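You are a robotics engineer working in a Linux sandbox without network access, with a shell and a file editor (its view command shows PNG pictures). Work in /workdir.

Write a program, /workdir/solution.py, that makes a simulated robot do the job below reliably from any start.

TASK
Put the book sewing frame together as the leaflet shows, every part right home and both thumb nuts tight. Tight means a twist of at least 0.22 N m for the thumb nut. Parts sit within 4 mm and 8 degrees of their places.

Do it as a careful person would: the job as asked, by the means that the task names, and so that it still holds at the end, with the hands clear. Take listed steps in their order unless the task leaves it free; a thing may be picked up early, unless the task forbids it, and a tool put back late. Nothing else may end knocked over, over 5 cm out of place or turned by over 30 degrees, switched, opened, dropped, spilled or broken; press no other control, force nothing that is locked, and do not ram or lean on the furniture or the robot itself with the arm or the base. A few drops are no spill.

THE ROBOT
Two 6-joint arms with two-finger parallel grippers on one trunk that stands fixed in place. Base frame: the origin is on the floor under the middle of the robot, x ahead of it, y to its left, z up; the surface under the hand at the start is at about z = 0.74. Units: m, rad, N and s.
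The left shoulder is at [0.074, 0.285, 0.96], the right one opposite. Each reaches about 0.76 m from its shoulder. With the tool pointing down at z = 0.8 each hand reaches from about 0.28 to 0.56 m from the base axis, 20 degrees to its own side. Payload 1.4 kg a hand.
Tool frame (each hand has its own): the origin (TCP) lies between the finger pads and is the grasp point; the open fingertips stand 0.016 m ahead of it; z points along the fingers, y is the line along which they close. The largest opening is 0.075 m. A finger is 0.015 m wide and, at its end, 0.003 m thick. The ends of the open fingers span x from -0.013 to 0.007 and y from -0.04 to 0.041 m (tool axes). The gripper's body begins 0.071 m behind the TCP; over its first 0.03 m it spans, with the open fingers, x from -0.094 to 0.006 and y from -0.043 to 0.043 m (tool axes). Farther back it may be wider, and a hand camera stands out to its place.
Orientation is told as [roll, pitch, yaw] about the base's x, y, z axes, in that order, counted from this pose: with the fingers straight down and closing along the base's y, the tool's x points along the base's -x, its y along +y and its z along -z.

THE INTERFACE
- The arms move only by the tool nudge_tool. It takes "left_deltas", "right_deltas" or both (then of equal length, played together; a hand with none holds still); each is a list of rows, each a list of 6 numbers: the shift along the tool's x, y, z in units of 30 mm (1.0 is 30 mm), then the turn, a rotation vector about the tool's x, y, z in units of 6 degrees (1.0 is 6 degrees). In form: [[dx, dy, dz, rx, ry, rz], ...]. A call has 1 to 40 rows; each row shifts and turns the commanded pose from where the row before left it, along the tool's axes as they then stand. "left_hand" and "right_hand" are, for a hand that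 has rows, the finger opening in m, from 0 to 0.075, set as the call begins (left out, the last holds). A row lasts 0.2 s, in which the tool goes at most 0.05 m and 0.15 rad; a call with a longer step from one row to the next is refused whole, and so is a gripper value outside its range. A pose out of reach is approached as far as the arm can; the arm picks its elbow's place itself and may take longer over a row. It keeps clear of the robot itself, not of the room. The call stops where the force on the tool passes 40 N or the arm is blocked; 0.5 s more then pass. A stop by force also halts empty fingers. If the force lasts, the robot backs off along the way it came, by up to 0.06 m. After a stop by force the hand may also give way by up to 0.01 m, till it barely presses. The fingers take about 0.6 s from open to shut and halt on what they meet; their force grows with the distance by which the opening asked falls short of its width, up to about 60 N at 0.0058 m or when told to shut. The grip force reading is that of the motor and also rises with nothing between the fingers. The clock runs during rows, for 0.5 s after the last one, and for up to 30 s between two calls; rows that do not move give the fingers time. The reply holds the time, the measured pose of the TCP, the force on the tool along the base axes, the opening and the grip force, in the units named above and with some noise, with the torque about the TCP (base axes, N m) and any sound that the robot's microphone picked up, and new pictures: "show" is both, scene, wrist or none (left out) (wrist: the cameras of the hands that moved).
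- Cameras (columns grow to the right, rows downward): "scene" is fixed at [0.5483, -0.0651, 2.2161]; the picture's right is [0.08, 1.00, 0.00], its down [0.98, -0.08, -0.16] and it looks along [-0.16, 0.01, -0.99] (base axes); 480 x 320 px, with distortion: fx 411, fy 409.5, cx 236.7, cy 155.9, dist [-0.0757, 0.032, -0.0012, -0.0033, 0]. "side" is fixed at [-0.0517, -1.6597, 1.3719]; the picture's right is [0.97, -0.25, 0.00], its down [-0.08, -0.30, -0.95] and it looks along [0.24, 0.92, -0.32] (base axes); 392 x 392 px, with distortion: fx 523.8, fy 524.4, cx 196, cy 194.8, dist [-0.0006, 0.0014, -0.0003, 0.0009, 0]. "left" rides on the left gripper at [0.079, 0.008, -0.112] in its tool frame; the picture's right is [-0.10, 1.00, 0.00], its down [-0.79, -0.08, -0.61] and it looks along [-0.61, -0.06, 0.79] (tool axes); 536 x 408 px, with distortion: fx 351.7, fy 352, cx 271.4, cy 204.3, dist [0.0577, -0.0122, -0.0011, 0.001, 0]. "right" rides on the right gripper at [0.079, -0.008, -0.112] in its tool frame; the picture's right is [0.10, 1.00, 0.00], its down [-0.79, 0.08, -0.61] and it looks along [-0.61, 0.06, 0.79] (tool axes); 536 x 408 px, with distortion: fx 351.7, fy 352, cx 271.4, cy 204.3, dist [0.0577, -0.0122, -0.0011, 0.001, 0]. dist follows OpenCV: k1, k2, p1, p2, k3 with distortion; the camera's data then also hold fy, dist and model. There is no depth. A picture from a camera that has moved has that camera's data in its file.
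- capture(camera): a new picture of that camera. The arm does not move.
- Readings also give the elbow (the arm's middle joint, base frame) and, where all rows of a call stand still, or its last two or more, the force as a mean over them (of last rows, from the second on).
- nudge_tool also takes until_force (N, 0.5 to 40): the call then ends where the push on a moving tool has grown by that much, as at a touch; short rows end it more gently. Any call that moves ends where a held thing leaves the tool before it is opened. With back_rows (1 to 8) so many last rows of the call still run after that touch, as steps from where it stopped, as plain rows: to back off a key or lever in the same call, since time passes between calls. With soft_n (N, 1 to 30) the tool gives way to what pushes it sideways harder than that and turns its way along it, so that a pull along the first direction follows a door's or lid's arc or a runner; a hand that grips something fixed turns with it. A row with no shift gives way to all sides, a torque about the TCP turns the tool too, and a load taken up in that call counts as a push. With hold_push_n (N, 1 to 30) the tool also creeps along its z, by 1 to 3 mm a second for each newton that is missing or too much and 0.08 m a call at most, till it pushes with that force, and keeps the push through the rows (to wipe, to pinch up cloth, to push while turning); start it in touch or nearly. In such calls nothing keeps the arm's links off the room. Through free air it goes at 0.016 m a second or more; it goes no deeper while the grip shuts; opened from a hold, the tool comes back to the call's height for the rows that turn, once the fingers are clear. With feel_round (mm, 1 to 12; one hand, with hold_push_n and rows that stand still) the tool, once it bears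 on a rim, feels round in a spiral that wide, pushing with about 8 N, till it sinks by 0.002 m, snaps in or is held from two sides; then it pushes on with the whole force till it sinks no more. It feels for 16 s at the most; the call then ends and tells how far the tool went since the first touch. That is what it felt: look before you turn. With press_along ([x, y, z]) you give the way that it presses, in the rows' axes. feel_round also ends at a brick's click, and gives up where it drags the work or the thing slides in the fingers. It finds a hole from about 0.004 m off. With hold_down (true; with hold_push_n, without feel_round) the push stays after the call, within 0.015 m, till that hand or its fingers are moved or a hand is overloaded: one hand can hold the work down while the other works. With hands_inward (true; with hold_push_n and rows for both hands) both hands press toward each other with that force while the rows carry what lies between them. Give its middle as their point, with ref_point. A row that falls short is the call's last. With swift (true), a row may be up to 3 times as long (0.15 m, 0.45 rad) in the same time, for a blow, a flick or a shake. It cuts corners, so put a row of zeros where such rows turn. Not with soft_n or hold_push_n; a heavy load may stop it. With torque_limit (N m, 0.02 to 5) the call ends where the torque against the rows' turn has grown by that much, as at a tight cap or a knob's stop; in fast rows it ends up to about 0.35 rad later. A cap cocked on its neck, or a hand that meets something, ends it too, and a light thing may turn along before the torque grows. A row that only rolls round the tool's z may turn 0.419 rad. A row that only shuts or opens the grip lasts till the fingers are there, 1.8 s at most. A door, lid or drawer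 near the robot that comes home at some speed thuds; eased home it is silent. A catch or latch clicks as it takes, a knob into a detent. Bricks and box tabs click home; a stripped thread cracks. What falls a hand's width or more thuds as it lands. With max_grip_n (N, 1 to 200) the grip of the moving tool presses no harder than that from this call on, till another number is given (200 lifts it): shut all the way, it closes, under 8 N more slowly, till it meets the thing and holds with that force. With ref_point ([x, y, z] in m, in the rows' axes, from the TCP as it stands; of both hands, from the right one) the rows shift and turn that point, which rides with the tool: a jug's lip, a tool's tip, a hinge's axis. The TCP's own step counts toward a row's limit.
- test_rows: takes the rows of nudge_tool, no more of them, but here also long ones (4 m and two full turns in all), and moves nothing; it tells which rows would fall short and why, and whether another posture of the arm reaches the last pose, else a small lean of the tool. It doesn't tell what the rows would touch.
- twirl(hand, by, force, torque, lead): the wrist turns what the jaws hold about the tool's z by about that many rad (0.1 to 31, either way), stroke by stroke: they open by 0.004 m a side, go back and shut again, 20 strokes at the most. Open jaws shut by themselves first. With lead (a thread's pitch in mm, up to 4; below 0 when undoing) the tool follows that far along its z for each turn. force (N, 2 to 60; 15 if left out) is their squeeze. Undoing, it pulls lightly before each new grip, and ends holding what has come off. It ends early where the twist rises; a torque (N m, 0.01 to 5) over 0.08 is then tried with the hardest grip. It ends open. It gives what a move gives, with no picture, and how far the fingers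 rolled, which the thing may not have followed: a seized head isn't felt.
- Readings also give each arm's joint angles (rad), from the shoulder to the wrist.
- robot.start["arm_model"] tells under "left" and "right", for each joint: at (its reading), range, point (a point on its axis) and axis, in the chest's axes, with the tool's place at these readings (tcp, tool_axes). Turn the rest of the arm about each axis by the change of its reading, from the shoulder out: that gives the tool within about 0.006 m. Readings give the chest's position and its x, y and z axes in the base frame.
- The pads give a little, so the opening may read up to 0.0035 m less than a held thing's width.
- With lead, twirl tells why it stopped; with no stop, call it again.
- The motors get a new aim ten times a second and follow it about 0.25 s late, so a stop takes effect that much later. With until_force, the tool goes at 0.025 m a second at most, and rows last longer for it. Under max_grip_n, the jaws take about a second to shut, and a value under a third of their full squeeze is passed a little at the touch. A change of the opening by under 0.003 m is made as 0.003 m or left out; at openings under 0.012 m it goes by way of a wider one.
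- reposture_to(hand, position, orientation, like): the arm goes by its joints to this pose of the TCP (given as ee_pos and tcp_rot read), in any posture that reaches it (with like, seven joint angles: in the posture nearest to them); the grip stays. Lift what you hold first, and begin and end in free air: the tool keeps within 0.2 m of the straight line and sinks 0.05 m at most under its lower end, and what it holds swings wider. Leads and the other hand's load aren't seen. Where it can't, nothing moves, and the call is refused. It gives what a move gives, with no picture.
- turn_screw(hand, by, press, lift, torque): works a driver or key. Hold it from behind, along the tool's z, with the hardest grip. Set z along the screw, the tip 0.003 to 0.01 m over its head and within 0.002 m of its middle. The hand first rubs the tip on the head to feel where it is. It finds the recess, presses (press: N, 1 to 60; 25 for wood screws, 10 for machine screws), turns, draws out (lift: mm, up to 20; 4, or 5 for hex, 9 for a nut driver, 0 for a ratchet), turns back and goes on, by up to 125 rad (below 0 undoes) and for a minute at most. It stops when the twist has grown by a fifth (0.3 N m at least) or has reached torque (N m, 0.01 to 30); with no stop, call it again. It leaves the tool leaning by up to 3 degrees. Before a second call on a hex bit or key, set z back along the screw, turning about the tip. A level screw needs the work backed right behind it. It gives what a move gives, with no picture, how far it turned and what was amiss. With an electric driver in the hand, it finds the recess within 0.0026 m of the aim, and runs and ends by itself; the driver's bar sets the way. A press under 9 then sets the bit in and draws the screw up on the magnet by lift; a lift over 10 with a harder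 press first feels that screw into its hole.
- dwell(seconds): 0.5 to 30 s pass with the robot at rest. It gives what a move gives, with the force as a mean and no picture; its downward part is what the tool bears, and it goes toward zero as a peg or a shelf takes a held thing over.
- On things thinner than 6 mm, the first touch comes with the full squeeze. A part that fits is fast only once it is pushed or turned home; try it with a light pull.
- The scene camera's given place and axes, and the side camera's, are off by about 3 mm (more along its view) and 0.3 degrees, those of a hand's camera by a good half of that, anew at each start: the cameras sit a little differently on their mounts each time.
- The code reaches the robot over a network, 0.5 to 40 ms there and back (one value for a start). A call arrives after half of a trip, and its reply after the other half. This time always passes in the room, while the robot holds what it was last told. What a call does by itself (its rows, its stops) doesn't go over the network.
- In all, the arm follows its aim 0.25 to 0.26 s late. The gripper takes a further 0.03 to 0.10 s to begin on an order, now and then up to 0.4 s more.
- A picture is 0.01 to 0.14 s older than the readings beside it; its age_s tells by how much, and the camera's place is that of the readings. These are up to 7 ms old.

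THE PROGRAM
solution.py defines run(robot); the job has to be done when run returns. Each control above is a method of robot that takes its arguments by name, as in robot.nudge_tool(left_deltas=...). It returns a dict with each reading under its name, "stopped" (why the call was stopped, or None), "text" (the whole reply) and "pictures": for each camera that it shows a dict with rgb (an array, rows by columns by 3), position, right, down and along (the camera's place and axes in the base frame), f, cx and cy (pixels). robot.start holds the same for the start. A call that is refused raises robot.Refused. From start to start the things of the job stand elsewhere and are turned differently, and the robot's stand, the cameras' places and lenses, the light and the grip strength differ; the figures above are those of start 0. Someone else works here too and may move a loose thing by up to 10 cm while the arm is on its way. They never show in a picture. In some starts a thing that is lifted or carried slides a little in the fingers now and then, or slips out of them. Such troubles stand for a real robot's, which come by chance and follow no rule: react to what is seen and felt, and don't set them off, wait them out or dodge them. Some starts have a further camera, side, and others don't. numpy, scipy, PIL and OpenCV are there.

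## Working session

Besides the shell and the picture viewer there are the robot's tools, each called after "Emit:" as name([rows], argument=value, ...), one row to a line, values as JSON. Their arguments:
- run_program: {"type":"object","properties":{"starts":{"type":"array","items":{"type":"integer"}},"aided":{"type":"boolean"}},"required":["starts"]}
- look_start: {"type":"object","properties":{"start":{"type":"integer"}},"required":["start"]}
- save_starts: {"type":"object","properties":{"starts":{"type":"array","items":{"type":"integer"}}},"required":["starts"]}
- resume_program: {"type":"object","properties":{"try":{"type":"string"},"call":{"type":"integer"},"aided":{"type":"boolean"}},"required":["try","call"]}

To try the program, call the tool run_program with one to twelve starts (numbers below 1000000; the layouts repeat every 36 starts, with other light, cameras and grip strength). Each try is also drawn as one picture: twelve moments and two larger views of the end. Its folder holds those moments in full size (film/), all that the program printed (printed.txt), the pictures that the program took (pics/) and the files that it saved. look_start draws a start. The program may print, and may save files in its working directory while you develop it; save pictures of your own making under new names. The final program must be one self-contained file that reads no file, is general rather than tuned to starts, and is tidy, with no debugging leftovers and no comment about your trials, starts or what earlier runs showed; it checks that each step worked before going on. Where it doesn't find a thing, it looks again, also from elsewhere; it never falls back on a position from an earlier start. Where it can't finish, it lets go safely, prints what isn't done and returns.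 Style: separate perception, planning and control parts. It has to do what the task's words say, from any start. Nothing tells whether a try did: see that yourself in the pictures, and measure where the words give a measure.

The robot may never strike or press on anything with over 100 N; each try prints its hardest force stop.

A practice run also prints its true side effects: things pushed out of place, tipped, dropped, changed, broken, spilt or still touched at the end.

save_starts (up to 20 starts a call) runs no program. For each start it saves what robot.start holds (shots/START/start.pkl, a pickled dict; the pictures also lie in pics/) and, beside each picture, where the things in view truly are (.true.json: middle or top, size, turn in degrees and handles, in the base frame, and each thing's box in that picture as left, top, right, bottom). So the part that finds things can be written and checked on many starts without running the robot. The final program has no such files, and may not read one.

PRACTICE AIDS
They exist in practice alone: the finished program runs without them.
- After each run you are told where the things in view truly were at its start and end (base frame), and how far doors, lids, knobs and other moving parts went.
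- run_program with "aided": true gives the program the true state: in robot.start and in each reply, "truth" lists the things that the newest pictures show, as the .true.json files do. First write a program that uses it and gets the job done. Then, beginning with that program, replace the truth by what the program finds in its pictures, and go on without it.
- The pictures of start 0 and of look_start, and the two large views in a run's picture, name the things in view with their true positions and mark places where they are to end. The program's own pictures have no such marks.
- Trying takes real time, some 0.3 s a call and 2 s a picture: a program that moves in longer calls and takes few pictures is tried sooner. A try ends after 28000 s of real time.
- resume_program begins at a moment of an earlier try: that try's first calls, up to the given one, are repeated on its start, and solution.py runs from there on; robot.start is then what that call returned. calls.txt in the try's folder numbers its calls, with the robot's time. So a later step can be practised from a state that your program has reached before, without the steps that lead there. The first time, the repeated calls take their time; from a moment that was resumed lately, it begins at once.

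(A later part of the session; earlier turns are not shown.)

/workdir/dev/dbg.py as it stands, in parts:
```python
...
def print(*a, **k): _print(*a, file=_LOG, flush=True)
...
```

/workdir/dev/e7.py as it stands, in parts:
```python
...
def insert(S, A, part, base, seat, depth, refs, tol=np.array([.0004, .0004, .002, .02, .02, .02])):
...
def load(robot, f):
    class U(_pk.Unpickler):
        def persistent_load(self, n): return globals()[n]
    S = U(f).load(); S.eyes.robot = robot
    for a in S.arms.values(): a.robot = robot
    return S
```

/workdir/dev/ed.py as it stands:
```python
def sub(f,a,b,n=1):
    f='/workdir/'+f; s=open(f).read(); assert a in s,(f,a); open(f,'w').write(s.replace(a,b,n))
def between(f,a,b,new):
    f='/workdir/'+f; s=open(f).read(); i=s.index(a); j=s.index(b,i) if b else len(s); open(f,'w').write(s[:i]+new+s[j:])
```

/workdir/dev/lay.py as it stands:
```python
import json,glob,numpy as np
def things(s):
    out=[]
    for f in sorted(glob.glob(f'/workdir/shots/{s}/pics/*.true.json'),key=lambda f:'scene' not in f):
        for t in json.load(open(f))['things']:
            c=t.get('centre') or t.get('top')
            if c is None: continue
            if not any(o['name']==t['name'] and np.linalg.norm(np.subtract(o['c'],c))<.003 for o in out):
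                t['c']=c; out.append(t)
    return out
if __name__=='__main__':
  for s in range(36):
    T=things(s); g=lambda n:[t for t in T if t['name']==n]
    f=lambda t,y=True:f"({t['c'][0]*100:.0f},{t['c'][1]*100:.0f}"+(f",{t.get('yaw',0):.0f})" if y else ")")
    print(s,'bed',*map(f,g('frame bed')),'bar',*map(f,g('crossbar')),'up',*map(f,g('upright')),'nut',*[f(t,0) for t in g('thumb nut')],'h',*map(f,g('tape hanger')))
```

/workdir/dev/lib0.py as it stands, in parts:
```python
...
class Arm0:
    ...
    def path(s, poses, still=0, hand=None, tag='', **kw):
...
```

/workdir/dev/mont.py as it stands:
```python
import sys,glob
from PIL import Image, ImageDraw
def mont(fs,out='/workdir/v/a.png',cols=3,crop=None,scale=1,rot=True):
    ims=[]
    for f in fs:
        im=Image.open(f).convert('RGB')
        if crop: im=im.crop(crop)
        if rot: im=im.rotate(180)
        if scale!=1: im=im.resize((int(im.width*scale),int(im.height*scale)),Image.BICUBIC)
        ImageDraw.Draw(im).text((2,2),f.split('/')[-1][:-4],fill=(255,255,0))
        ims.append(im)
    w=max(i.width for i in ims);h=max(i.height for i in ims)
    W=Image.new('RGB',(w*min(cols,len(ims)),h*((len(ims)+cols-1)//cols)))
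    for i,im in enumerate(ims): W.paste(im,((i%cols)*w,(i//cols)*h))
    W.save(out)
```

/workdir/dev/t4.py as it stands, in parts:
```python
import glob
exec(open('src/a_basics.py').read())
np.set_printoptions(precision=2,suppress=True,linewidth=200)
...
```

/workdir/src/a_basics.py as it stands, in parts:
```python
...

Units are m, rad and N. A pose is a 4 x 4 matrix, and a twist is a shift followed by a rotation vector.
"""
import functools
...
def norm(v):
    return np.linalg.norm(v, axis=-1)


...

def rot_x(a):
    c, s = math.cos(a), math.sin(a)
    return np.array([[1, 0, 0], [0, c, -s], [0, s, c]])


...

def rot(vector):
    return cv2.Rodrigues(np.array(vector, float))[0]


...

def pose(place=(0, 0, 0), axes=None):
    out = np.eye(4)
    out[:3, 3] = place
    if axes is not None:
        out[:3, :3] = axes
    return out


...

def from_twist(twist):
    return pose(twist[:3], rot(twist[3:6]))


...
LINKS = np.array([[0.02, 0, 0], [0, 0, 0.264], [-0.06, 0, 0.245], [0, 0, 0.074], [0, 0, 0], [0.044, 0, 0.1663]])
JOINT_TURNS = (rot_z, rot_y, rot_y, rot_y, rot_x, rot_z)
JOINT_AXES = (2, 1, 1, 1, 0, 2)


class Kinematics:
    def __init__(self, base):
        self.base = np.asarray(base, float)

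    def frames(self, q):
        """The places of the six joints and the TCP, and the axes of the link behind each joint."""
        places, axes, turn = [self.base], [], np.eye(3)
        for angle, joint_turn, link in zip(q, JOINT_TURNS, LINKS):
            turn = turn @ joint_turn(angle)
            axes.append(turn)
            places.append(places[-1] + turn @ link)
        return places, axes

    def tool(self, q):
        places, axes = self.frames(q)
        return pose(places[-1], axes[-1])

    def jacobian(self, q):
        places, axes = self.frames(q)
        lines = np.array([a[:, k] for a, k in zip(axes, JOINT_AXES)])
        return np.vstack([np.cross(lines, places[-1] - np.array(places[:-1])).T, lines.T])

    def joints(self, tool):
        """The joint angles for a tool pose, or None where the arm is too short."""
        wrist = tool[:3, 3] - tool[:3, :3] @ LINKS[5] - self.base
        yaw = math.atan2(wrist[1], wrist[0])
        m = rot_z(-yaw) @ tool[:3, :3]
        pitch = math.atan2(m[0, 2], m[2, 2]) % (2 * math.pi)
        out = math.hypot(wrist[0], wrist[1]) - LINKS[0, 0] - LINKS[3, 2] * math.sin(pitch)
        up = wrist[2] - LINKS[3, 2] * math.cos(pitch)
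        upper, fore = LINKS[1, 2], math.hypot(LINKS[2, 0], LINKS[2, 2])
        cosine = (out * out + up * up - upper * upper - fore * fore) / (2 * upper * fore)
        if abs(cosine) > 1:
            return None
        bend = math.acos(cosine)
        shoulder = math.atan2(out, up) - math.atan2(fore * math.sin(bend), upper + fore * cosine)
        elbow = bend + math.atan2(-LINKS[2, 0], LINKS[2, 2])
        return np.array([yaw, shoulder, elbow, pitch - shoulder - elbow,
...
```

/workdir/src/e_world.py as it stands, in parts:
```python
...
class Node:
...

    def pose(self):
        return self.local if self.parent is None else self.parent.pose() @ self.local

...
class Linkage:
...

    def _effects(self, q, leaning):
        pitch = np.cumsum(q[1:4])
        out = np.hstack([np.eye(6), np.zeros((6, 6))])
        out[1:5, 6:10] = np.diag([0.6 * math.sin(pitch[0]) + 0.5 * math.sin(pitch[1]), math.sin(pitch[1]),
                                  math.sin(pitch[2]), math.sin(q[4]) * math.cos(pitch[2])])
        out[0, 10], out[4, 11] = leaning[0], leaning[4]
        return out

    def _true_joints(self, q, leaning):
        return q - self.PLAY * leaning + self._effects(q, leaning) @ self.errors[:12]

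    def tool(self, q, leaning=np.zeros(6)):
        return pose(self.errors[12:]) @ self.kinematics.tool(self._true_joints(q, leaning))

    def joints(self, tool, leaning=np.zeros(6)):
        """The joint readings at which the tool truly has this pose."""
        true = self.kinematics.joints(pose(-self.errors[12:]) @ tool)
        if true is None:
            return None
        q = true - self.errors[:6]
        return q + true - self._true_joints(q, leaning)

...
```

View /workdir/start0/pics/000_scene.png

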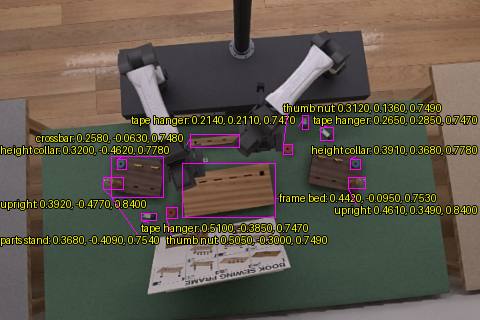

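```bash
cd /workdir && python dev/lay.py; ls runs; ls shots/0 shots/0/pics; ls v | head -50
```

```text
0 bed (44,-10,-86) bar (26,-6,-89) up (46,35,-106) (39,-48,-102) nut (31,14) (50,-30) h (26,28,130) (21,21,85) (51,-38,166) (33,-18,2)
1 bed (55,15,-83) bar (35,26,-83) up (54,49,-88) (58,-24,-81) nut (63,48) (32,4) h (58,36,-179) (36,58,-92) (33,-4,-142) (34,-20,-173)
2 bed (49,-1,-85) bar (32,-0,-74) up (51,38,-90) (51,-43,-94) nut (35,24) (31,-29) h (65,33,36) (60,22,-78) (70,-41,153) (59,-25,62)
3 bed (48,17,-85) bar (32,14,84) up (46,55,-102) (50,-28,-107) nut (25,20) (26,-25) h (64,49,-30) (27,38,6) (34,-10,7) (45,-4,-24)
4 bed (54,2,-89) bar (36,-1,66) up (46,39,-79) (57,-35,-102) nut (31,31) (41,-36) h (66,40,83) (57,42,-139) (31,-21,-112) (41,-26,158)
5 bed (52,3,-81) bar (32,2,-79) up (53,37,-91) (55,-38,-105) nut (30,34) (39,-32) h (62,45,88) (33,24,-135) (41,-23,5) (63,-48,-172)
6 bed (61,6,-90) bar (38,15,97) up (54,40,-92) (50,-29,-70) nut (68,32) (42,-9) h (53,54,-68) (61,34,-137) (33,-8,50) (59,-24,-107)
7 bed (46,-1,91) bar (25,-28,88) up (49,33,-88) (40,-43,-109) nut (62,17) (52,-35) h (29,5,152) (28,16,-67) (52,-27,-70) (37,-21,90)
8 bed (58,15,86) bar (41,22,87) up (55,55,-85) (55,-27,-98) nut (36,49) (39,3) h (68,45,-156) (51,64,-104) (45,-1,173) (31,4,94)
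9 bed (44,7,-88) bar (28,0,-80) up (34,47,-74) (38,-32,-77) nut (25,20) (47,-16) h (47,32,130) (31,23,-118) (20,-16,-166) (49,-29,42)
10 bed (56,-1,-97) bar (44,-4,90) up (52,38,-88) (59,-40,-97) nut (33,32) (43,-29) h (44,48,-156) (38,16,158) (37,4,106) (37,-22,-130)
11 bed (56,8,-93) bar (33,10,-77) up (62,46,-121) (55,-32,-80) nut (40,38) (44,-0) h (38,31,-75) (41,16,14) (44,-9,169) (33,-11,-79)
12 bed (50,2,-72) bar (28,12,-97) up (46,44,-87) (41,-36,-92) nut (46,24) (30,-15) h (51,56,-99) (57,36,-94) (68,-15,-47) (63,-20,120)
13 bed (49,18,-76) bar (30,16,-103) up (52,55,-81) (43,-24,-76) nut (29,44) (28,-4) h (38,46,13) (26,54,-168) (46,-5,-179) (57,-6,179)
14 bed (51,5,-63) bar (33,-1,-90) up (58,42,-95) (53,-32,-99) nut (65,35) (38,-24) h (38,39,168) (71,46,-10) (72,-30,173) (65,-20,3)
15 bed (58,8,-76) bar (42,1,-94) up (56,43,-90) (54,-35,-94) nut (64,32) (35,-11) h (49,50,123) (36,23,129) (37,-26,141) (68,-30,103)
16 bed (47,-1,-90) bar (32,3,-91) up (45,41,-90) (49,-35,-57) nut (27,20) (26,-17) h (58,21,-14) (48,20,-101) (26,-25,57) (38,-24,63)
17 bed (52,7,98) bar (33,12,88) up (56,43,-90) (58,-36,-88) nut (42,32) (42,-23) h (69,30,16) (38,14,108) (65,-18,-25) (42,-34,16)
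18 bed (56,-3,-77) bar (41,-0,-88) up (49,37,-72) (49,-40,-87) nut (32,11) (30,-32) h (66,22,-74) (28,-4,-148) (66,-32,-36) (36,-48,-100)
19 bed (52,2,-95) bar (39,6,-87) up (44,41,-86) (38,-29,-90) nut (58,24) (24,-27) h (27,30,-163) (31,13,12) (50,-40,51) (62,-32,-113)
20 bed (60,0,-83) bar (42,-2,96) up (54,39,-86) (54,-38,-78) nut (37,33) (36,-24) h (67,37,-129) (43,18,172) (34,-9,81) (67,-23,6)
21 bed (53,6,-102) bar (36,-2,-92) up (61,43,-78) (50,-32,-93) nut (35,41) (32,-26) h (44,29,93) (36,20,-26) (58,-27,-73) (34,-37,76)
22 bed (46,2,-88) bar (29,6,-98) up (45,38,-81) (41,-33,-90) nut (22,19) (22,-10) h (20,28,3) (26,42,156) (20,-22,-16) (33,-42,-107)
23 bed (46,8,-100) bar (28,4,-86) up (38,47,-83) (45,-28,-107) nut (52,33) (24,-16) h (40,60,-68) (29,55,-17) (61,-13,-56) (50,-35,94)
24 bed (55,10,-122) bar (35,16,-92) up (53,45,-93) (62,-32,-77) nut (60,32) (44,-17) h (44,57,-137) (36,50,-153) (39,-27,-171) (45,-24,-16)
25 bed (43,-4,90) bar (26,-4,-88) up (39,36,-71) (39,-42,-88) nut (24,22) (48,-30) h (20,36,130) (41,50,56) (20,-27,51) (52,-40,-153)
26 bed (49,-8,-85) bar (33,-0,95) up (52,31,-108) (41,-46,-102) nut (29,30) (26,-38) h (24,6,84) (30,23,7) (25,-9,-100) (56,-38,175)
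27 bed (54,12,-93) bar (39,4,-89) up (56,48,-93) (61,-31,-91) nut (39,37) (31,4) h (40,27,-123) (49,60,150) (40,-29,72) (30,-13,106)
28 bed (60,3,-103) bar (44,-6,-91) up (57,38,-93) (53,-40,-68) nut (42,37) (37,-4) h (56,48,24) (69,33,-176) (56,-35,-154) (33,-20,-11)
29 bed (48,10,-88) bar (30,11,100) up (45,50,-91) (49,-33,-88) nut (58,42) (32,-12) h (59,30,-38) (29,41,-62) (55,-14,2) (31,-20,-14)
30 bed (47,4,-96) bar (25,7,85) up (39,44,-100) (45,-32,-89) nut (34,17) (28,-17) h (32,6,-33) (46,30,90) (34,-17,-150) (44,-15,81)
31 bed (60,-0,-107) bar (41,-2,90) up (47,42,-68) (57,-38,-95) nut (37,20) (35,-25) h (69,25,160) (52,24,-102) (35,-14,-39) (43,-41,135)
32 bed (54,1,-87) bar (35,-2,77) up (45,45,-87) (52,-32,-92) nut (36,23) (36,-32) h (59,25,-164) (33,16,88) (32,-25,-164) (63,-22,124)
33 bed (56,4,-89) bar (35,7,-72) up (46,43,-81) (57,-32,-70) nut (55,29) (42,-14) h (29,28,166) (30,38,-43) (34,-21,85) (35,-29,159)
34 bed (51,9,-83) bar (31,14,-117) up (45,48,-87) (40,-30,-112) nut (29,34) (26,-7) h (28,44,-111) (54,47,-159) (55,-17,-145) (34,-5,-67)
35 bed (56,4,-96) bar (40,7,-82) up (44,40,-114) (54,-36,-79) nut (30,20) (62,-17) h (51,26,-180) (61,32,-93) (31,-17,0) (32,-8,31)
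003_start8
004_start0
005_start0
006_start0
007_start0
008_start0
009_start2
010_start22
011_start22
012_start22
013_start16
013_start22
014_start22
015_start22
016_start22
017_start22
018_start22
019_start22
020_start22
021_start22
022_start22
023_start22
024_start22
025_start10
025_start2
025_start5
shots/0:
pics
start.pkl

shots/0/pics:
000_left.json
000_left.png
000_left.true.json
000_right.json
000_right.png
000_right.true.json
000_scene.json
000_scene.png
000_scene.true.json
000_side.json
000_side.png
000_side.true.json
a.png
a0.png
a1.png
b.png
lag.txt
log.txt
```

```bash
cd /workdir && cat > dev/t5.py <<'E'
import pickle,numpy as np,sys
sys.path.insert(0,'dev')
from lay import things
np.set_printoptions(precision=3,suppress=True,linewidth=200)
for s in range(0,36):
    d=pickle.load(open(f'shots/{s}/start.pkl','rb')); T=things(s); g=lambda n:[t for t in T if t['name']==n]
    sc=d['pictures']['scene']; L=g('leaflet'); b=g('frame bed')[0]
    print(s,d['chest position'],d['arm_model']['left']['point'][0],'z',b['c'][2],'cam',np.array(sc['position']),round(sc['f']),'side' in d['pictures'],[(np.round(np.subtract(l['c'],b['c']),2).tolist(),l.get('yaw'),l['size']) for l in L],np.array(d['left_ee_pos']).round(2),np.array(d['right_ee_pos']).round(2))
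print(L, d.keys())
E
python dev/t5.py; cd dev; python -c "
from mont import mont
mont([f'/workdir/shots/{s}/pics/000_scene.png' for s in range(1,36,3)],cols=3,rot=False)"
```

```text
0 [0.0, -0.0001, 0.96] [0.06, 0.3, -0.0409] z 0.753 cam [ 0.548 -0.065  2.216] 411 True [] [0.27 0.03 0.96] [ 0.33 -0.22  0.96]
1 [0.0, -0.0, 0.96] [0.06, 0.3, -0.0409] z 0.753 cam [0.179 0.402 1.78 ] 346 True [] [0.21 0.51 1.01] [ 0.27 -0.04  0.96]
2 [-0.0001, 0.0001, 0.9598] [0.06, 0.3, -0.0409] z 0.753 cam [0.543 0.07  2.26 ] 408 True [] [0.28 0.43 0.96] [ 0.36 -0.25  0.96]
3 [0.0, -0.0, 0.96] [0.06, 0.3, -0.0409] z 0.753 cam [0.777 0.25  2.141] 411 True [] [0.32 0.29 0.96] [ 0.27 -0.05  0.96]
4 [-0.0001, -0.0001, 0.9601] [0.06, 0.3, -0.0409] z 0.753 cam [0.124 0.42  2.124] 384 True [] [0.31 0.13 0.96] [ 0.25 -0.47  1.02]
5 [0.0, -0.0001, 0.9598] [0.06, 0.3, -0.0409] z 0.753 cam [ 0.665 -0.135  1.895] 351 True [] [0.31 0.14 1.  ] [ 0.35 -0.18  0.96]
6 [0.0, -0.0001, 0.9601] [0.06, 0.3, -0.0409] z 0.753 cam [0.729 0.088 1.906] 364 True [] [0.33 0.22 0.96] [ 0.27 -0.07  0.96]
7 [-0.0001, -0.0001, 0.9599] [0.06, 0.3, -0.0409] z 0.753 cam [ 0.671 -0.026  1.8  ] 370 True [] [0.26 0.09 1.01] [ 0.34 -0.2   0.96]
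8 [0.0, 0.0, 0.96] [0.06, 0.3, -0.0409] z 0.753 cam [0.235 0.22  1.881] 376 True [] [0.2  0.51 0.96] [ 0.27 -0.    0.97]
9 [-0.0001, 0.0, 0.96] [0.06, 0.3, -0.0409] z 0.753 cam [ 0.533 -0.289  2.189] 411 True [] [0.28 0.19 1.  ] [ 0.32 -0.1   0.96]
10 [-0.0001, -0.0001, 0.9599] [0.06, 0.3, -0.0409] z 0.753 cam [0.726 0.051 1.835] 351 True [] [0.31 0.13 0.96] [ 0.3  -0.14  0.96]
11 [-0.0, -0.0, 0.9601] [0.06, 0.3, -0.0409] z 0.753 cam [0.842 0.335 2.124] 411 True [] [0.35 0.19 0.96] [ 0.32 -0.1   0.96]
12 [-0.0002, 0.0, 0.96] [0.06, 0.3, -0.0409] z 0.753 cam [0.108 0.309 1.896] 405 True [] [0.31 0.13 0.96] [ 0.3  -0.14  0.99]
13 [-0.0001, 0.0, 0.9602] [0.06, 0.3, -0.0409] z 0.753 cam [0.073 0.303 1.821] 361 True [] [0.34 0.29 0.96] [ 0.27 -0.01  0.96]
14 [0.0003, 0.0, 0.96] [0.06, 0.3, -0.0409] z 0.753 cam [0.255 0.119 1.875] 337 True [] [0.31 0.13 0.96] [ 0.26 -0.46  0.96]
15 [0.0001, -0.0, 0.9601] [0.06, 0.3, -0.0409] z 0.753 cam [0.192 0.241 1.84 ] 344 True [] [0.3  0.13 1.01] [ 0.27 -0.45  0.96]
16 [0.0, -0.0002, 0.9602] [0.06, 0.3, -0.0409] z 0.753 cam [0.62  0.338 2.132] 411 True [] [0.31 0.13 1.01] [ 0.29 -0.17  1.01]
17 [-0.0, -0.0002, 0.9599] [0.06, 0.3, -0.0409] z 0.753 cam [0.28  0.084 1.856] 319 True [] [0.3  0.15 1.02] [ 0.27 -0.46  1.02]
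18 [0.0, 0.0, 0.9601] [0.06, 0.3, -0.0409] z 0.753 cam [ 0.27  -0.256  1.825] 234 True [] [0.28 0.43 0.96] [ 0.33 -0.21  0.99]
19 [-0.0002, -0.0, 0.9599] [0.06, 0.3, -0.0409] z 0.753 cam [ 0.743 -0.34   2.103] 342 True [] [0.32 0.1  0.96] [ 0.3  -0.15  0.96]
20 [-0.0, 0.0001, 0.9598] [0.06, 0.3, -0.0409] z 0.753 cam [0.846 0.068 2.165] 411 True [] [0.31 0.12 0.96] [ 0.31 -0.12  0.97]
21 [0.0002, 0.0, 0.9599] [0.06, 0.3, -0.0409] z 0.753 cam [ 0.211 -0.259  1.77 ] 252 True [] [0.26 0.46 0.96] [ 0.31 -0.11  0.96]
22 [-0.0, -0.0001, 0.96] [0.06, 0.3, -0.0409] z 0.753 cam [ 0.664 -0.068  1.793] 393 True [] [0.31 0.12 0.96] [ 0.25 -0.09  1.01]
23 [0.0001, -0.0001, 0.9601] [0.06, 0.3, -0.0409] z 0.753 cam [0.654 0.343 1.849] 341 True [] [0.32 0.23 0.96] [ 0.32 -0.1   0.96]
24 [0.0, -0.0, 0.9599] [0.06, 0.3, -0.0409] z 0.753 cam [0.559 0.232 1.878] 286 True [] [0.25 0.48 0.96] [ 0.26 -0.09  1.  ]
25 [-0.0001, -0.0001, 0.9601] [0.06, 0.3, -0.0409] z 0.753 cam [0.163 0.446 2.197] 400 True [] [0.26 0.07 0.96] [ 0.35 -0.26  0.96]
26 [0.0001, -0.0001, 0.9599] [0.06, 0.3, -0.0409] z 0.753 cam [ 0.478 -0.229  1.811] 271 True [] [0.27 0.05 0.96] [ 0.32 -0.22  0.99]
27 [0.0001, -0.0, 0.96] [0.06, 0.3, -0.0409] z 0.753 cam [0.653 0.309 1.847] 381 True [] [0.35 0.19 0.96] [ 0.31 -0.12  0.96]
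28 [-0.0, -0.0002, 0.9602] [0.06, 0.3, -0.0409] z 0.753 cam [0.022 0.024 2.211] 411 True [] [0.27 0.46 0.96] [ 0.31 -0.12  0.96]
29 [0.0001, -0.0001, 0.9601] [0.06, 0.3, -0.0409] z 0.753 cam [0.536 0.082 1.846] 339 True [] [0.33 0.22 0.96] [ 0.26 -0.07  0.99]
30 [-0.0001, -0.0001, 0.9601] [0.06, 0.3, -0.0409] z 0.753 cam [0.158 0.071 1.832] 331 True [] [0.31 0.13 0.96] [ 0.27 -0.45  0.98]
31 [0.0002, -0.0, 0.9601] [0.06, 0.3, -0.0409] z 0.753 cam [0.588 0.288 1.825] 338 True [] [0.3  0.14 0.96] [ 0.3  -0.14  1.01]
32 [-0.0, -0.0001, 0.9599] [0.06, 0.3, -0.0409] z 0.753 cam [ 0.61  -0.299  2.169] 387 True [] [0.31 0.14 1.01] [ 0.35 -0.18  0.96]
33 [-0.0001, -0.0002, 0.96] [0.06, 0.3, -0.0409] z 0.753 cam [0.819 0.088 1.796] 361 True [] [0.31 0.13 1.  ] [ 0.3  -0.13  0.96]
34 [-0.0, 0.0002, 0.9599] [0.06, 0.3, -0.0409] z 0.753 cam [0.651 0.173 1.819] 383 True [] [0.33 0.22 0.96] [ 0.27 -0.05  0.99]
35 [0.0002, -0.0001, 0.9601] [0.06, 0.3, -0.0409] z 0.753 cam [ 0.664 -0.08   1.794] 311 True [] [0.25 0.11 1.01] [ 0.3  -0.14  0.99]
[] dict_keys(['stopped', 'text', 't', 'left_ee_pos', 'left_tcp_rot', 'left_force', 'left_torque', 'left_width', 'left_finger_force', 'left_joint angles', 'left_elbow', 'right_ee_pos', 'right_tcp_rot', 'right_force', 'right_torque', 'right_width', 'right_finger_force', 'right_joint angles', 'right_elbow', 'chest position', 'chest axes', 'pictures', 'arm_model'])
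```

View /workdir/v/a.png

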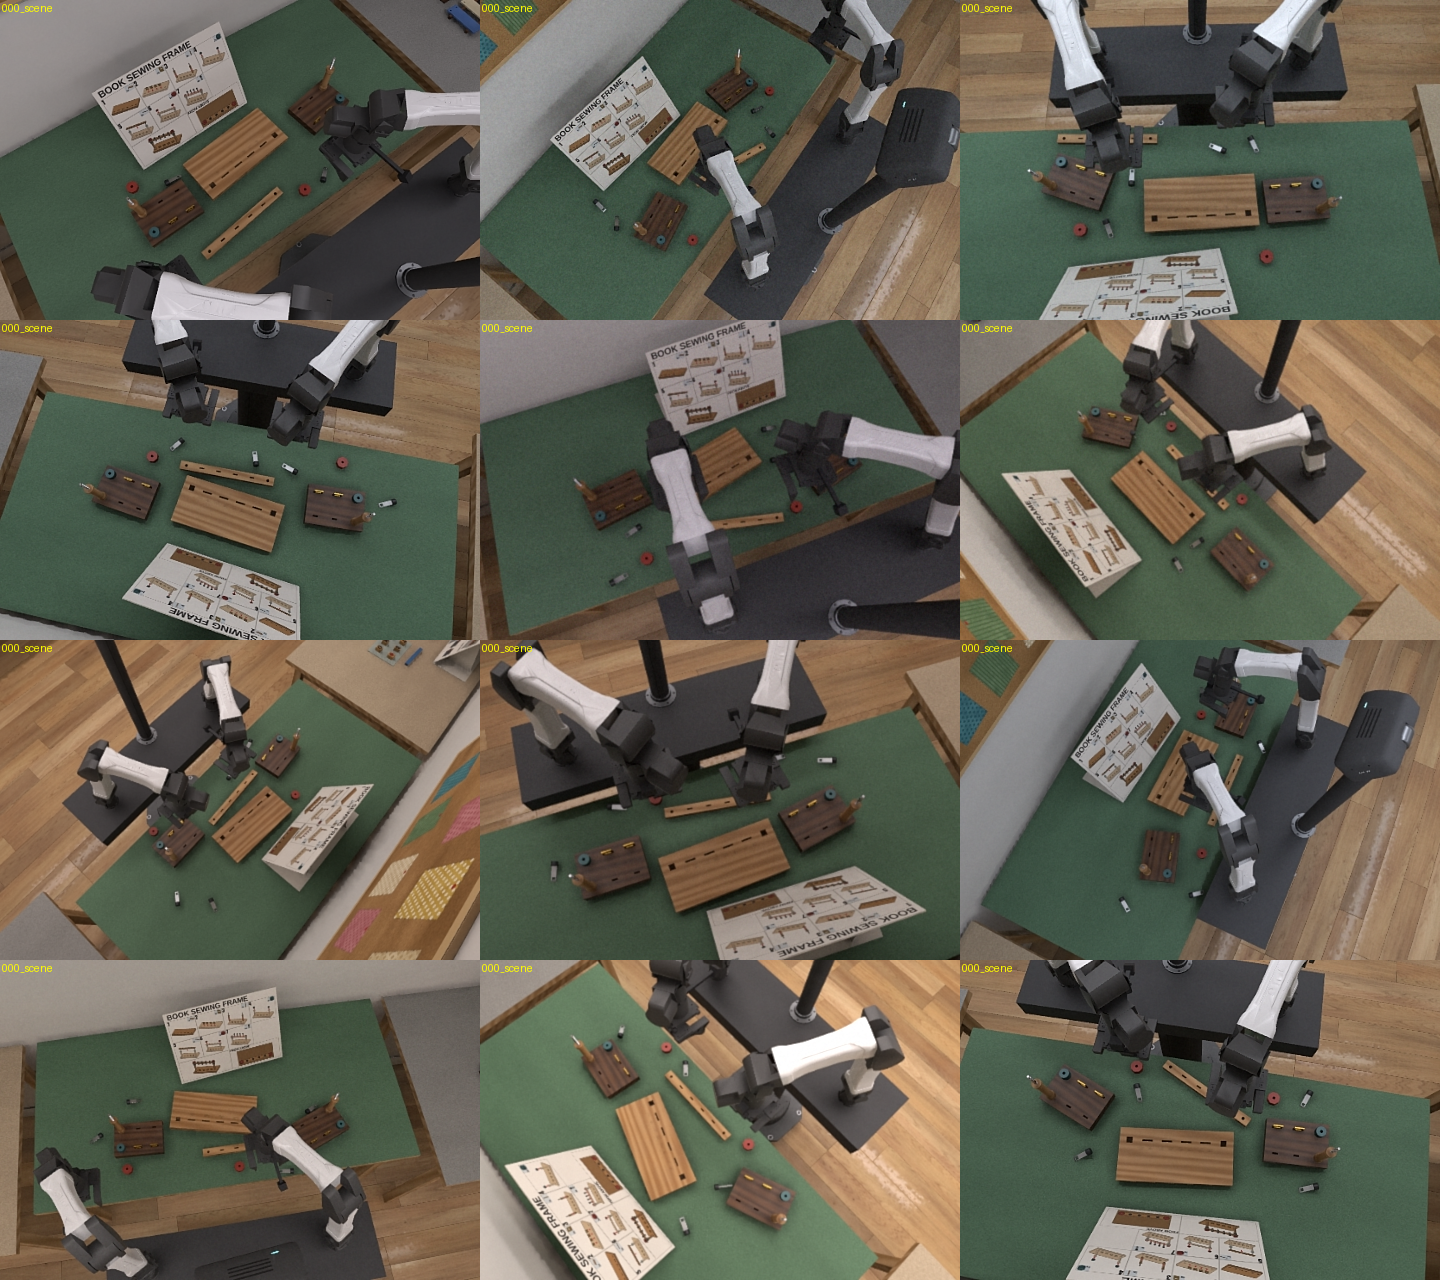

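```bash
cd /workdir && cp -r src src_old1 && cd dev && python - <<'E'
from ed import *
between('src/a_basics.py','def rot_x(a):','def rot(vector):','''def rot_about(axis, angle):
    a, b = (axis + 1) % 3, (axis + 2) % 3
    out = np.zeros(np.shape(angle) + (3, 3))
    out[..., axis, axis] = 1
    out[..., a, a] = out[..., b, b] = np.cos(angle)
    out[..., a, b], out[..., b, a] = -np.sin(angle), np.sin(angle)
    return out


rot_x, rot_y, rot_z = (functools.partial(rot_about, axis) for axis in range(3))


''')
between('src/a_basics.py','def pose(place','def from_twist','''def pose(place=(0, 0, 0), axes=np.eye(3)):
    out = np.zeros(max(np.shape(place)[:-1], np.shape(axes)[:-2], key=len) + (4, 4))
    out[..., :3, :3], out[..., :3, 3], out[..., 3, 3] = axes, place, 1
    return out


def inverse(t):
    axes = t[..., :3, :3].swapaxes(-1, -2)
    return pose(-(axes @ t[..., :3, 3:])[..., 0], axes)


def apply(t, points):
    return np.asarray(points) @ t[..., :3, :3].swapaxes(-1, -2) + (t[..., :3, 3] if np.ndim(points) == 1 else t[..., None, :3, 3])


''')
between('src/a_basics.py','JOINT_TURNS = ',None,'''JOINT_AXES = (2, 1, 1, 1, 0, 2)
FINGERS_DOWN = np.diag([-1.0, 1.0, -1.0])


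class Kinematics:
    def __init__(self, base):
        self.base = np.asarray(base, float)

    def frames(self, q):
        """The places of the six joints and the TCP, and the axes of the link behind each joint."""
        places, axes, turn = [self.base], [], np.eye(3)
        for k, (axis, link) in enumerate(zip(JOINT_AXES, LINKS)):
            turn = turn @ rot_about(axis, q[..., k])
            axes.append(turn)
            places.append(places[-1] + turn @ link)
        return places, axes

    def tool(self, q):
        places, axes = self.frames(q)
        return pose(places[-1], axes[-1])

    def jacobian(self, q):
        places, axes = self.frames(q)
        lines = np.array([a[:, k] for a, k in zip(axes, JOINT_AXES)])
        return np.vstack([np.cross(lines, places[-1] - np.array(places[:-1])).T, lines.T])

    def joints(self, tool):
        """The joint angles for a tool pose, with NaN where the arm is too short."""
        x, y, z = np.moveaxis(apply(tool, -LINKS[5]) - self.base, -1, 0)
        yaw = np.arctan2(y, x)
        m = rot_z(-yaw) @ tool[..., :3, :3]
        pitch = np.arctan2(m[..., 0, 2], m[..., 2, 2]) % (2 * math.pi)
        out = np.hypot(x, y) - LINKS[0, 0] - LINKS[3, 2] * np.sin(pitch)
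        up = z - LINKS[3, 2] * np.cos(pitch)
        upper, fore = LINKS[1, 2], norm(LINKS[2])
        cosine = (out * out + up * up - upper * upper - fore * fore) / (2 * upper * fore)
        bend = np.arccos(np.where(abs(cosine) <= 1, cosine, np.nan))
        shoulder = np.arctan2(out, up) - np.arctan2(fore * np.sin(bend), upper + fore * cosine)
        elbow = bend + math.atan2(-LINKS[2, 0], LINKS[2, 2])
        return np.stack([yaw, shoulder, elbow, pitch - shoulder - elbow, np.arcsin(np.clip(-m[..., 1, 2], -1, 1)),
                         np.arctan2(m[..., 1, 0], m[..., 1, 1])], -1)


''')
sub('src/a_basics.py','''A pose is a 4 x 4 matrix, and a twist is a shift followed by a rotation vector.
''','''A pose is a 4 x 4 matrix, and a twist is a shift followed by a rotation vector. Most of the
geometry also takes arrays of poses or postures.
''')
between('src/e_world.py','    def _effects(self','    def pose(self):\n        return self.tool','''    def _effects(self, q, leaning):
        upper, fore, wrist = np.moveaxis(np.cumsum(q[..., 1:4], -1), -1, 0)
        out = np.zeros(q.shape + (12,)) + np.eye(6, 12)
        out[..., 1, 6] = 0.6 * np.sin(upper) + 0.5 * np.sin(fore)
        out[..., 2, 7], out[..., 3, 8], out[..., 4, 9] = np.sin(fore), np.sin(wrist), np.sin(q[..., 4]) * np.cos(wrist)
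        out[..., 0, 10], out[..., 4, 11] = leaning[0], leaning[4]
        return out

    def _true_joints(self, q, leaning):
        return q - self.PLAY * leaning + self._effects(q, leaning) @ self.errors[:12]

    def tool(self, q, leaning=np.zeros(6)):
        return pose(self.errors[12:]) @ self.kinematics.tool(self._true_joints(q, leaning))

    def joints(self, tool, leaning=np.zeros(6)):
        """The joint readings at which the tool truly has this pose."""
        true = self.kinematics.joints(pose(-self.errors[12:]) @ tool)
        q = true - self.errors[:6]
        return q + true - self._true_joints(q, leaning)

''')
E
cat t4.py; sed -n 1,12p ../runs/025_start2/lag.txt; ls ../runs/024_start22; tail -30 ../runs/024_start22/log.txt | cut -c1-260
```

```text
import glob
exec(open('src/a_basics.py').read())
np.set_printoptions(precision=2,suppress=True,linewidth=200)
exec('def grav'+open('dev/t3.py').read().split('def grav')[1].split('for f in')[0])
R=[];C=[];St=[];Q=[];Sg=[];N=[]
for f in sorted(glob.glob('runs/025*/lag.txt')):
  L=[l.split() for l in open(f)]
  for side in('left','right'):
    K=Kinematics([0,0,0])
    D=np.array([[float(x) for x in l[2:]] for l in L if l[0]==side]); D=D[D[:,0]==1]; q0,a0,prev,aim,q=np.split(D[:,1:],5,1)
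    lag=(aim-q)*1e3; s=np.sign(aim-q0); g,p=grav(q); t=np.linspace(0,1,len(q)); r=lag*0
    for j in range(6):
        F=np.stack([1+0*t,t,s[:,j],s[:,j]*abs(g[:,j])],1); r[:,j]=lag[:,j]-F@np.linalg.lstsq(F,lag[:,j],rcond=None)[0]
    R.append(r); C.append([K.jacobian(x*[0,1,1,1,1,1])@y for x,y in zip(q,r)]); St.append((aim-a0)*1e3); Q.append(q); Sg.append(s)
R,C,St,Q,Sg=map(np.vstack,(R,C,St,Q,Sg))
print(R.std(0)); print(np.corrcoef(R.T)); print(C.std(0)); print(np.corrcoef(C.T))
c=np.linalg.lstsq(np.hstack([St,Sg]),R,rcond=None)[0]; print(c.T,(R-np.hstack([St,Sg])@c).std(0))
n=len(R)//3*3; G=R[:n].reshape(-1,3,6); print('within',G.std(1,ddof=1).mean(0)/.886)
for lo,hi in((0,1),(1,1.5),(1.5,2),(2,3)): k=(Q[:,2]>lo)&(Q[:,2]<hi); print(lo,k.sum(),R[k].std(0),C[k].std(0))
left - 14 0.41133 -0.14402 1.92963 1.10485 0.08804 0.40741 0.40506 -0.14813 1.95059 1.06214 0.11672 0.38877 1.24402 0.098 1.497 1.0 0.0 0.0 1.2545 0.098 1.497 1.0 0.0 0.0 1.24911 0.08749 1.50711 1.00602 0.00515 0.00524
left - 8 1.24911 0.08749 1.50711 1.00602 0.00515 0.00524 1.2545 0.098 1.497 1.0 0.0 0.0 1.29866 0.15502 2.11167 0.3452 0.1789 0.27367 1.29942 0.15581 2.1217 0.33418 0.18166 0.27806 1.2937 0.14149 2.10414 0.35236 0.16999 0.2698
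left - 1 1.2937 0.14149 2.10414 0.35236 0.16999 0.2698 1.29942 0.15581 2.1217 0.33418 0.18166 0.27806 1.29942 0.15581 2.1217 0.33418 0.18166 0.27806 1.31315 0.16906 2.06838 0.32561 0.19483 0.28825 1.305 0.15141 2.09038 0.33974 0.17884 0.27644
left - 1 1.305 0.15141 2.09038 0.33974 0.17884 0.27644 1.31315 0.16906 2.06838 0.32561 0.19483 0.28825 1.31315 0.16906 2.06838 0.32561 0.19483 0.28825 1.28304 0.11505 2.12021 0.30524 0.21155 0.24992 1.28809 0.1382 2.10057 0.32794 0.19805 0.26153
left - 1 1.28809 0.1382 2.10057 0.32794 0.19805 0.26153 1.28304 0.11505 2.12021 0.30524 0.21155 0.24992 1.28304 0.11505 2.12021 0.30524 0.21155 0.24992 1.26348 0.16901 2.12765 0.29532 0.22865 0.23564 1.26839 0.15605 2.11105 0.3181 0.21485 0.24684
left - 8 1.26839 0.15605 2.11105 0.3181 0.21485 0.24684 1.26348 0.16901 2.12765 0.29532 0.22865 0.23564 1.17239 -0.34307 2.41745 0.49345 -0.20395 -0.29532 1.17084 -0.35113 2.42235 0.49624 -0.21085 -0.30433 1.17661 -0.33887 2.41092 0.47759 -0.19316 -0.29212
left - 1 1.17661 -0.33887 2.41092 0.47759 -0.19316 -0.29212 1.17084 -0.35113 2.42235 0.49624 -0.21085 -0.30433 1.17084 -0.35113 2.42235 0.49624 -0.21085 -0.30433 1.1965 -0.37035 2.37948 0.5108 -0.16223 -0.2637 1.18784 -0.35819 2.40252 0.49115 -0.17675 -0.27459
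left - 1 1.18784 -0.35819 2.40252 0.49115 -0.17675 -0.27459 1.1965 -0.37035 2.37948 0.5108 -0.16223 -0.2637 1.1965 -0.37035 2.37948 0.5108 -0.16223 -0.2637 1.20332 -0.38976 2.43395 0.52667 -0.20573 -0.29737 1.19587 -0.38176 2.4221 0.50942 -0.18994 -0.28788
left - 1 1.19587 -0.38176 2.4221 0.50942 -0.18994 -0.28788 1.20332 -0.38976 2.43395 0.52667 -0.20573 -0.29737 1.20332 -0.38976 2.43395 0.52667 -0.20573 -0.29737 1.22059 -0.4042 2.4452 0.54218 -0.22311 -0.25777 1.2143 -0.39316 2.42898 0.53239 -0.20673 -0.26729
left - 6 1.2143 -0.39316 2.42898 0.53239 -0.20673 -0.26729 1.22059 -0.4042 2.4452 0.54218 -0.22311 -0.25777 1.31773 -0.17761 2.40764 0.25086 0.18525 0.23305 1.32021 -0.17246 2.41588 0.24411 0.19492 0.24561 1.31159 -0.18283 2.42057 0.25979 0.17879 0.2351
left - 1 1.31159 -0.18283 2.42057 0.25979 0.17879 0.2351 1.32021 -0.17246 2.41588 0.24411 0.19492 0.24561 1.32021 -0.17246 2.41588 0.24411 0.19492 0.24561 1.3377 -0.15367 2.45308 0.22692 0.15181 0.26268 1.33109 -0.16514 2.43482 0.25162 0.16596 0.25417
left - 1 1.33109 -0.16514 2.43482 0.25162 0.16596 0.25417 1.3377 -0.15367 2.45308 0.22692 0.15181 0.26268 1.3377 -0.15367 2.45308 0.22692 0.15181 0.26268 1.35599 -0.18616 2.46395 0.27854 0.13457 0.23374 1.34854 -0.17374 2.44904 0.26567 0.14805 0.24598
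calls.txt
film
film.png
lag.txt
log.txt
pics
printed.txt
solution.py
state.pkl
back [ 423.  -112.8  937.3] -39 0.0502 0.1 [] -1.875 [-11.5 -27.8  22.2 -19.2  -8.  -30.1] 0.0 402.2
grip [ 422.5 -112.   937.3] -39 0.0346 15.6 [([0.419, 0.019, 0.904], -88.0, 0), ([0.425, -0.112, 0.921], 93.0, 0)] -1.879 [-3.7 -6.4  7.2 -7.9 -0.7  3.1] -0.02 403.5
turned [ 422.8 -112.5  936.7] -54 0.0346 7.0 [([0.419, 0.019, 0.904], -88.0, 0), ([0.424, -0.113, 0.921], 80.0, 0)] -1.604 [ -1.7  18.4 -11.2   9.2   4.6  23.9] 0.09 404.9
turned [ 423.1 -112.4  936.9] -70 0.0346 7.2 [([0.419, 0.019, 0.904], -88.0, 0), ([0.424, -0.113, 0.921], 64.0, 0)] -1.333 [-15.2  18.5 -10.8  10.9   8.6  19.6] 0.06 406.2
turned [ 424.2 -111.9  937. ] -86 0.0346 7.2 [([0.42, 0.019, 0.904], -88.0, 0), ([0.424, -0.113, 0.921], 51.0, 0)] -1.075 [-11.2   8.6   5.5   0.7   9.2  21.1] 0.13 407.4
turned [ 424.8 -110.2  936.8] -100 0.0352 11.1 [([0.42, 0.019, 0.904], -89.0, 0), ([0.424, -0.113, 0.921], 47.0, 0)] -0.83 [-14.3  15.8  -5.9  16.   10.1  29.7] 0.18 408.6
grip [ 425.2 -108.7  937.1] -100 0.0346 52.4 [([0.419, 0.019, 0.904], -88.0, 0), ([0.424, -0.113, 0.921], 47.0, 0)] -0.826 [-5.5 -5.1  8.3 -2.3 -0.7 -5.5] 0.04 409.9
tight [ 423.8 -110.6  937.9] -101 0.0344 52.7 [] -0.818 [-17.1 -22.6  19.3  24.1  21.4  29.5] 0.24 410.8
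tight [ 424.7 -109.9  936.9] -102 0.0344 52.7 [([0.42, 0.019, 0.904], -89.0, 0), ([0.424, -0.113, 0.921], 46.0, 0)] -0.796 [-15.3  15.8  -5.6  16.1  19.2  26.2] 0.27 411.7
tight [ 424.2 -110.   937.6] -103 0.0344 52.7 [] -0.784 [-16.9 -28.1  27.   18.8  16.4  32.7] 0.29 412.7
tight [ 425.  -109.8  936.7] -104 0.0344 52.9 [([0.421, 0.019, 0.904], -89.0, 0), ([0.424, -0.113, 0.921], 44.0, 0)] -0.765 [-16.   10.6   1.8  10.   16.6  31.6] 0.33 413.6
tight [ 425.5 -109.4  937.6] -105 0.0344 52.6 [] -0.75 [-17.3 -30.   30.1 -12.5  14.5  35.2] 0.33 414.5
tight [ 424.1 -109.9  936.6] -106 0.0344 53.2 [([0.42, 0.019, 0.904], -89.0, 1), ([0.423, -0.113, 0.921], 42.0, 1)] -0.738 [-18.8  20.2  24.1  19.3  14.   41.8] 0.37 415.4
tight [ 425.  -109.9  936.8] -107 0.0344 52.3 [] -0.718 [-17.2  13.8  -3.1  13.1  14.6  40.3] 0.43 416.4
tight [ 424.6 -110.1  937.6] -108 0.0344 52.4 [([0.421, 0.019, 0.904], -89.0, 0), ([0.423, -0.113, 0.921], 40.0, 0)] -0.705 [-18.1 -32.7  33.4  13.   14.2  45.4] 0.41 417.3
tight [ 424.4 -110.3  937.7] -109 0.0344 52.6 [] -0.689 [-18.5 -28.7  27.4  17.2  13.   48. ] 0.46 418.2
tight [ 424.8 -110.5  936.8] -110 0.0344 52.9 [([0.421, 0.019, 0.905], -90.0, 1), ([0.423, -0.113, 0.921], 38.0, 1)] -0.672 [-17.6  17.2  -8.9  15.5  14.   49.9] 0.45 419.1
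tight [ 428.1 -105.4  938.6] -115 0.0115 0.0 [] -0.592 [-17.9  13.    9.3  28.   21.4   5.9] -0.05 420.3
  !! 420.6 ['stopped in row 1 (right hand): the held thing left the tool; the commanded pose is now the measured one']
the right arm stopped: stopped in row 1 (right hand): the held thing left the tool; the commanded pose is now the measured one
tight [ 427.7 -104.4  938.8] -115 0.0 41.2 [([0.411, 0.009, 0.913], -87.0, 4), ([0.419, -0.123, 0.921], 40.0, 4)] -0.583 [0. 0. 0. 0. 0. 0.] 0.07 420.6
tight [ 427.2 -104.7  934.6] -119 0.0 40.7 [] -0.527 [-18.4  23.9  14.8  54.9  30.   14. ] 0.04 421.5
tight [ 428.8 -104.5  935.9] -122 0.0 40.7 [([0.411, 0.009, 0.913], -87.0, 4), ([0.419, -0.123, 0.921], 40.0, 4)] -0.486 [-16.8  14.1  -2.4  41.3  28.    9.7] -0.01 422.4
tight [ 428.  -105.   936.6] -124 0.0 40.7 [] -0.449 [-16.6 -28.8  28.6  44.1  28.2   9.8] 0.01 423.4
tight [ 428.4 -105.4  936.1] -126 0.0 40.3 [([0.411, 0.009, 0.913], -87.0, 4), ([0.419, -0.123, 0.921], 40.0, 4)] -0.413 [-15.2  21.2 -13.2  48.2  29.    9.2] 0.04 424.3
slack [ 431.1 -102.8  936. ] -126 0.0 40.6 [([0.412, 0.011, 0.912], -86.0, 4), ([0.42, -0.122, 0.921], 40.0, 4)] -0.411 [-2.7 -0.4  1.1 14.2  2.8 -3.2] -0.01 425.6
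=== done 425.6
```

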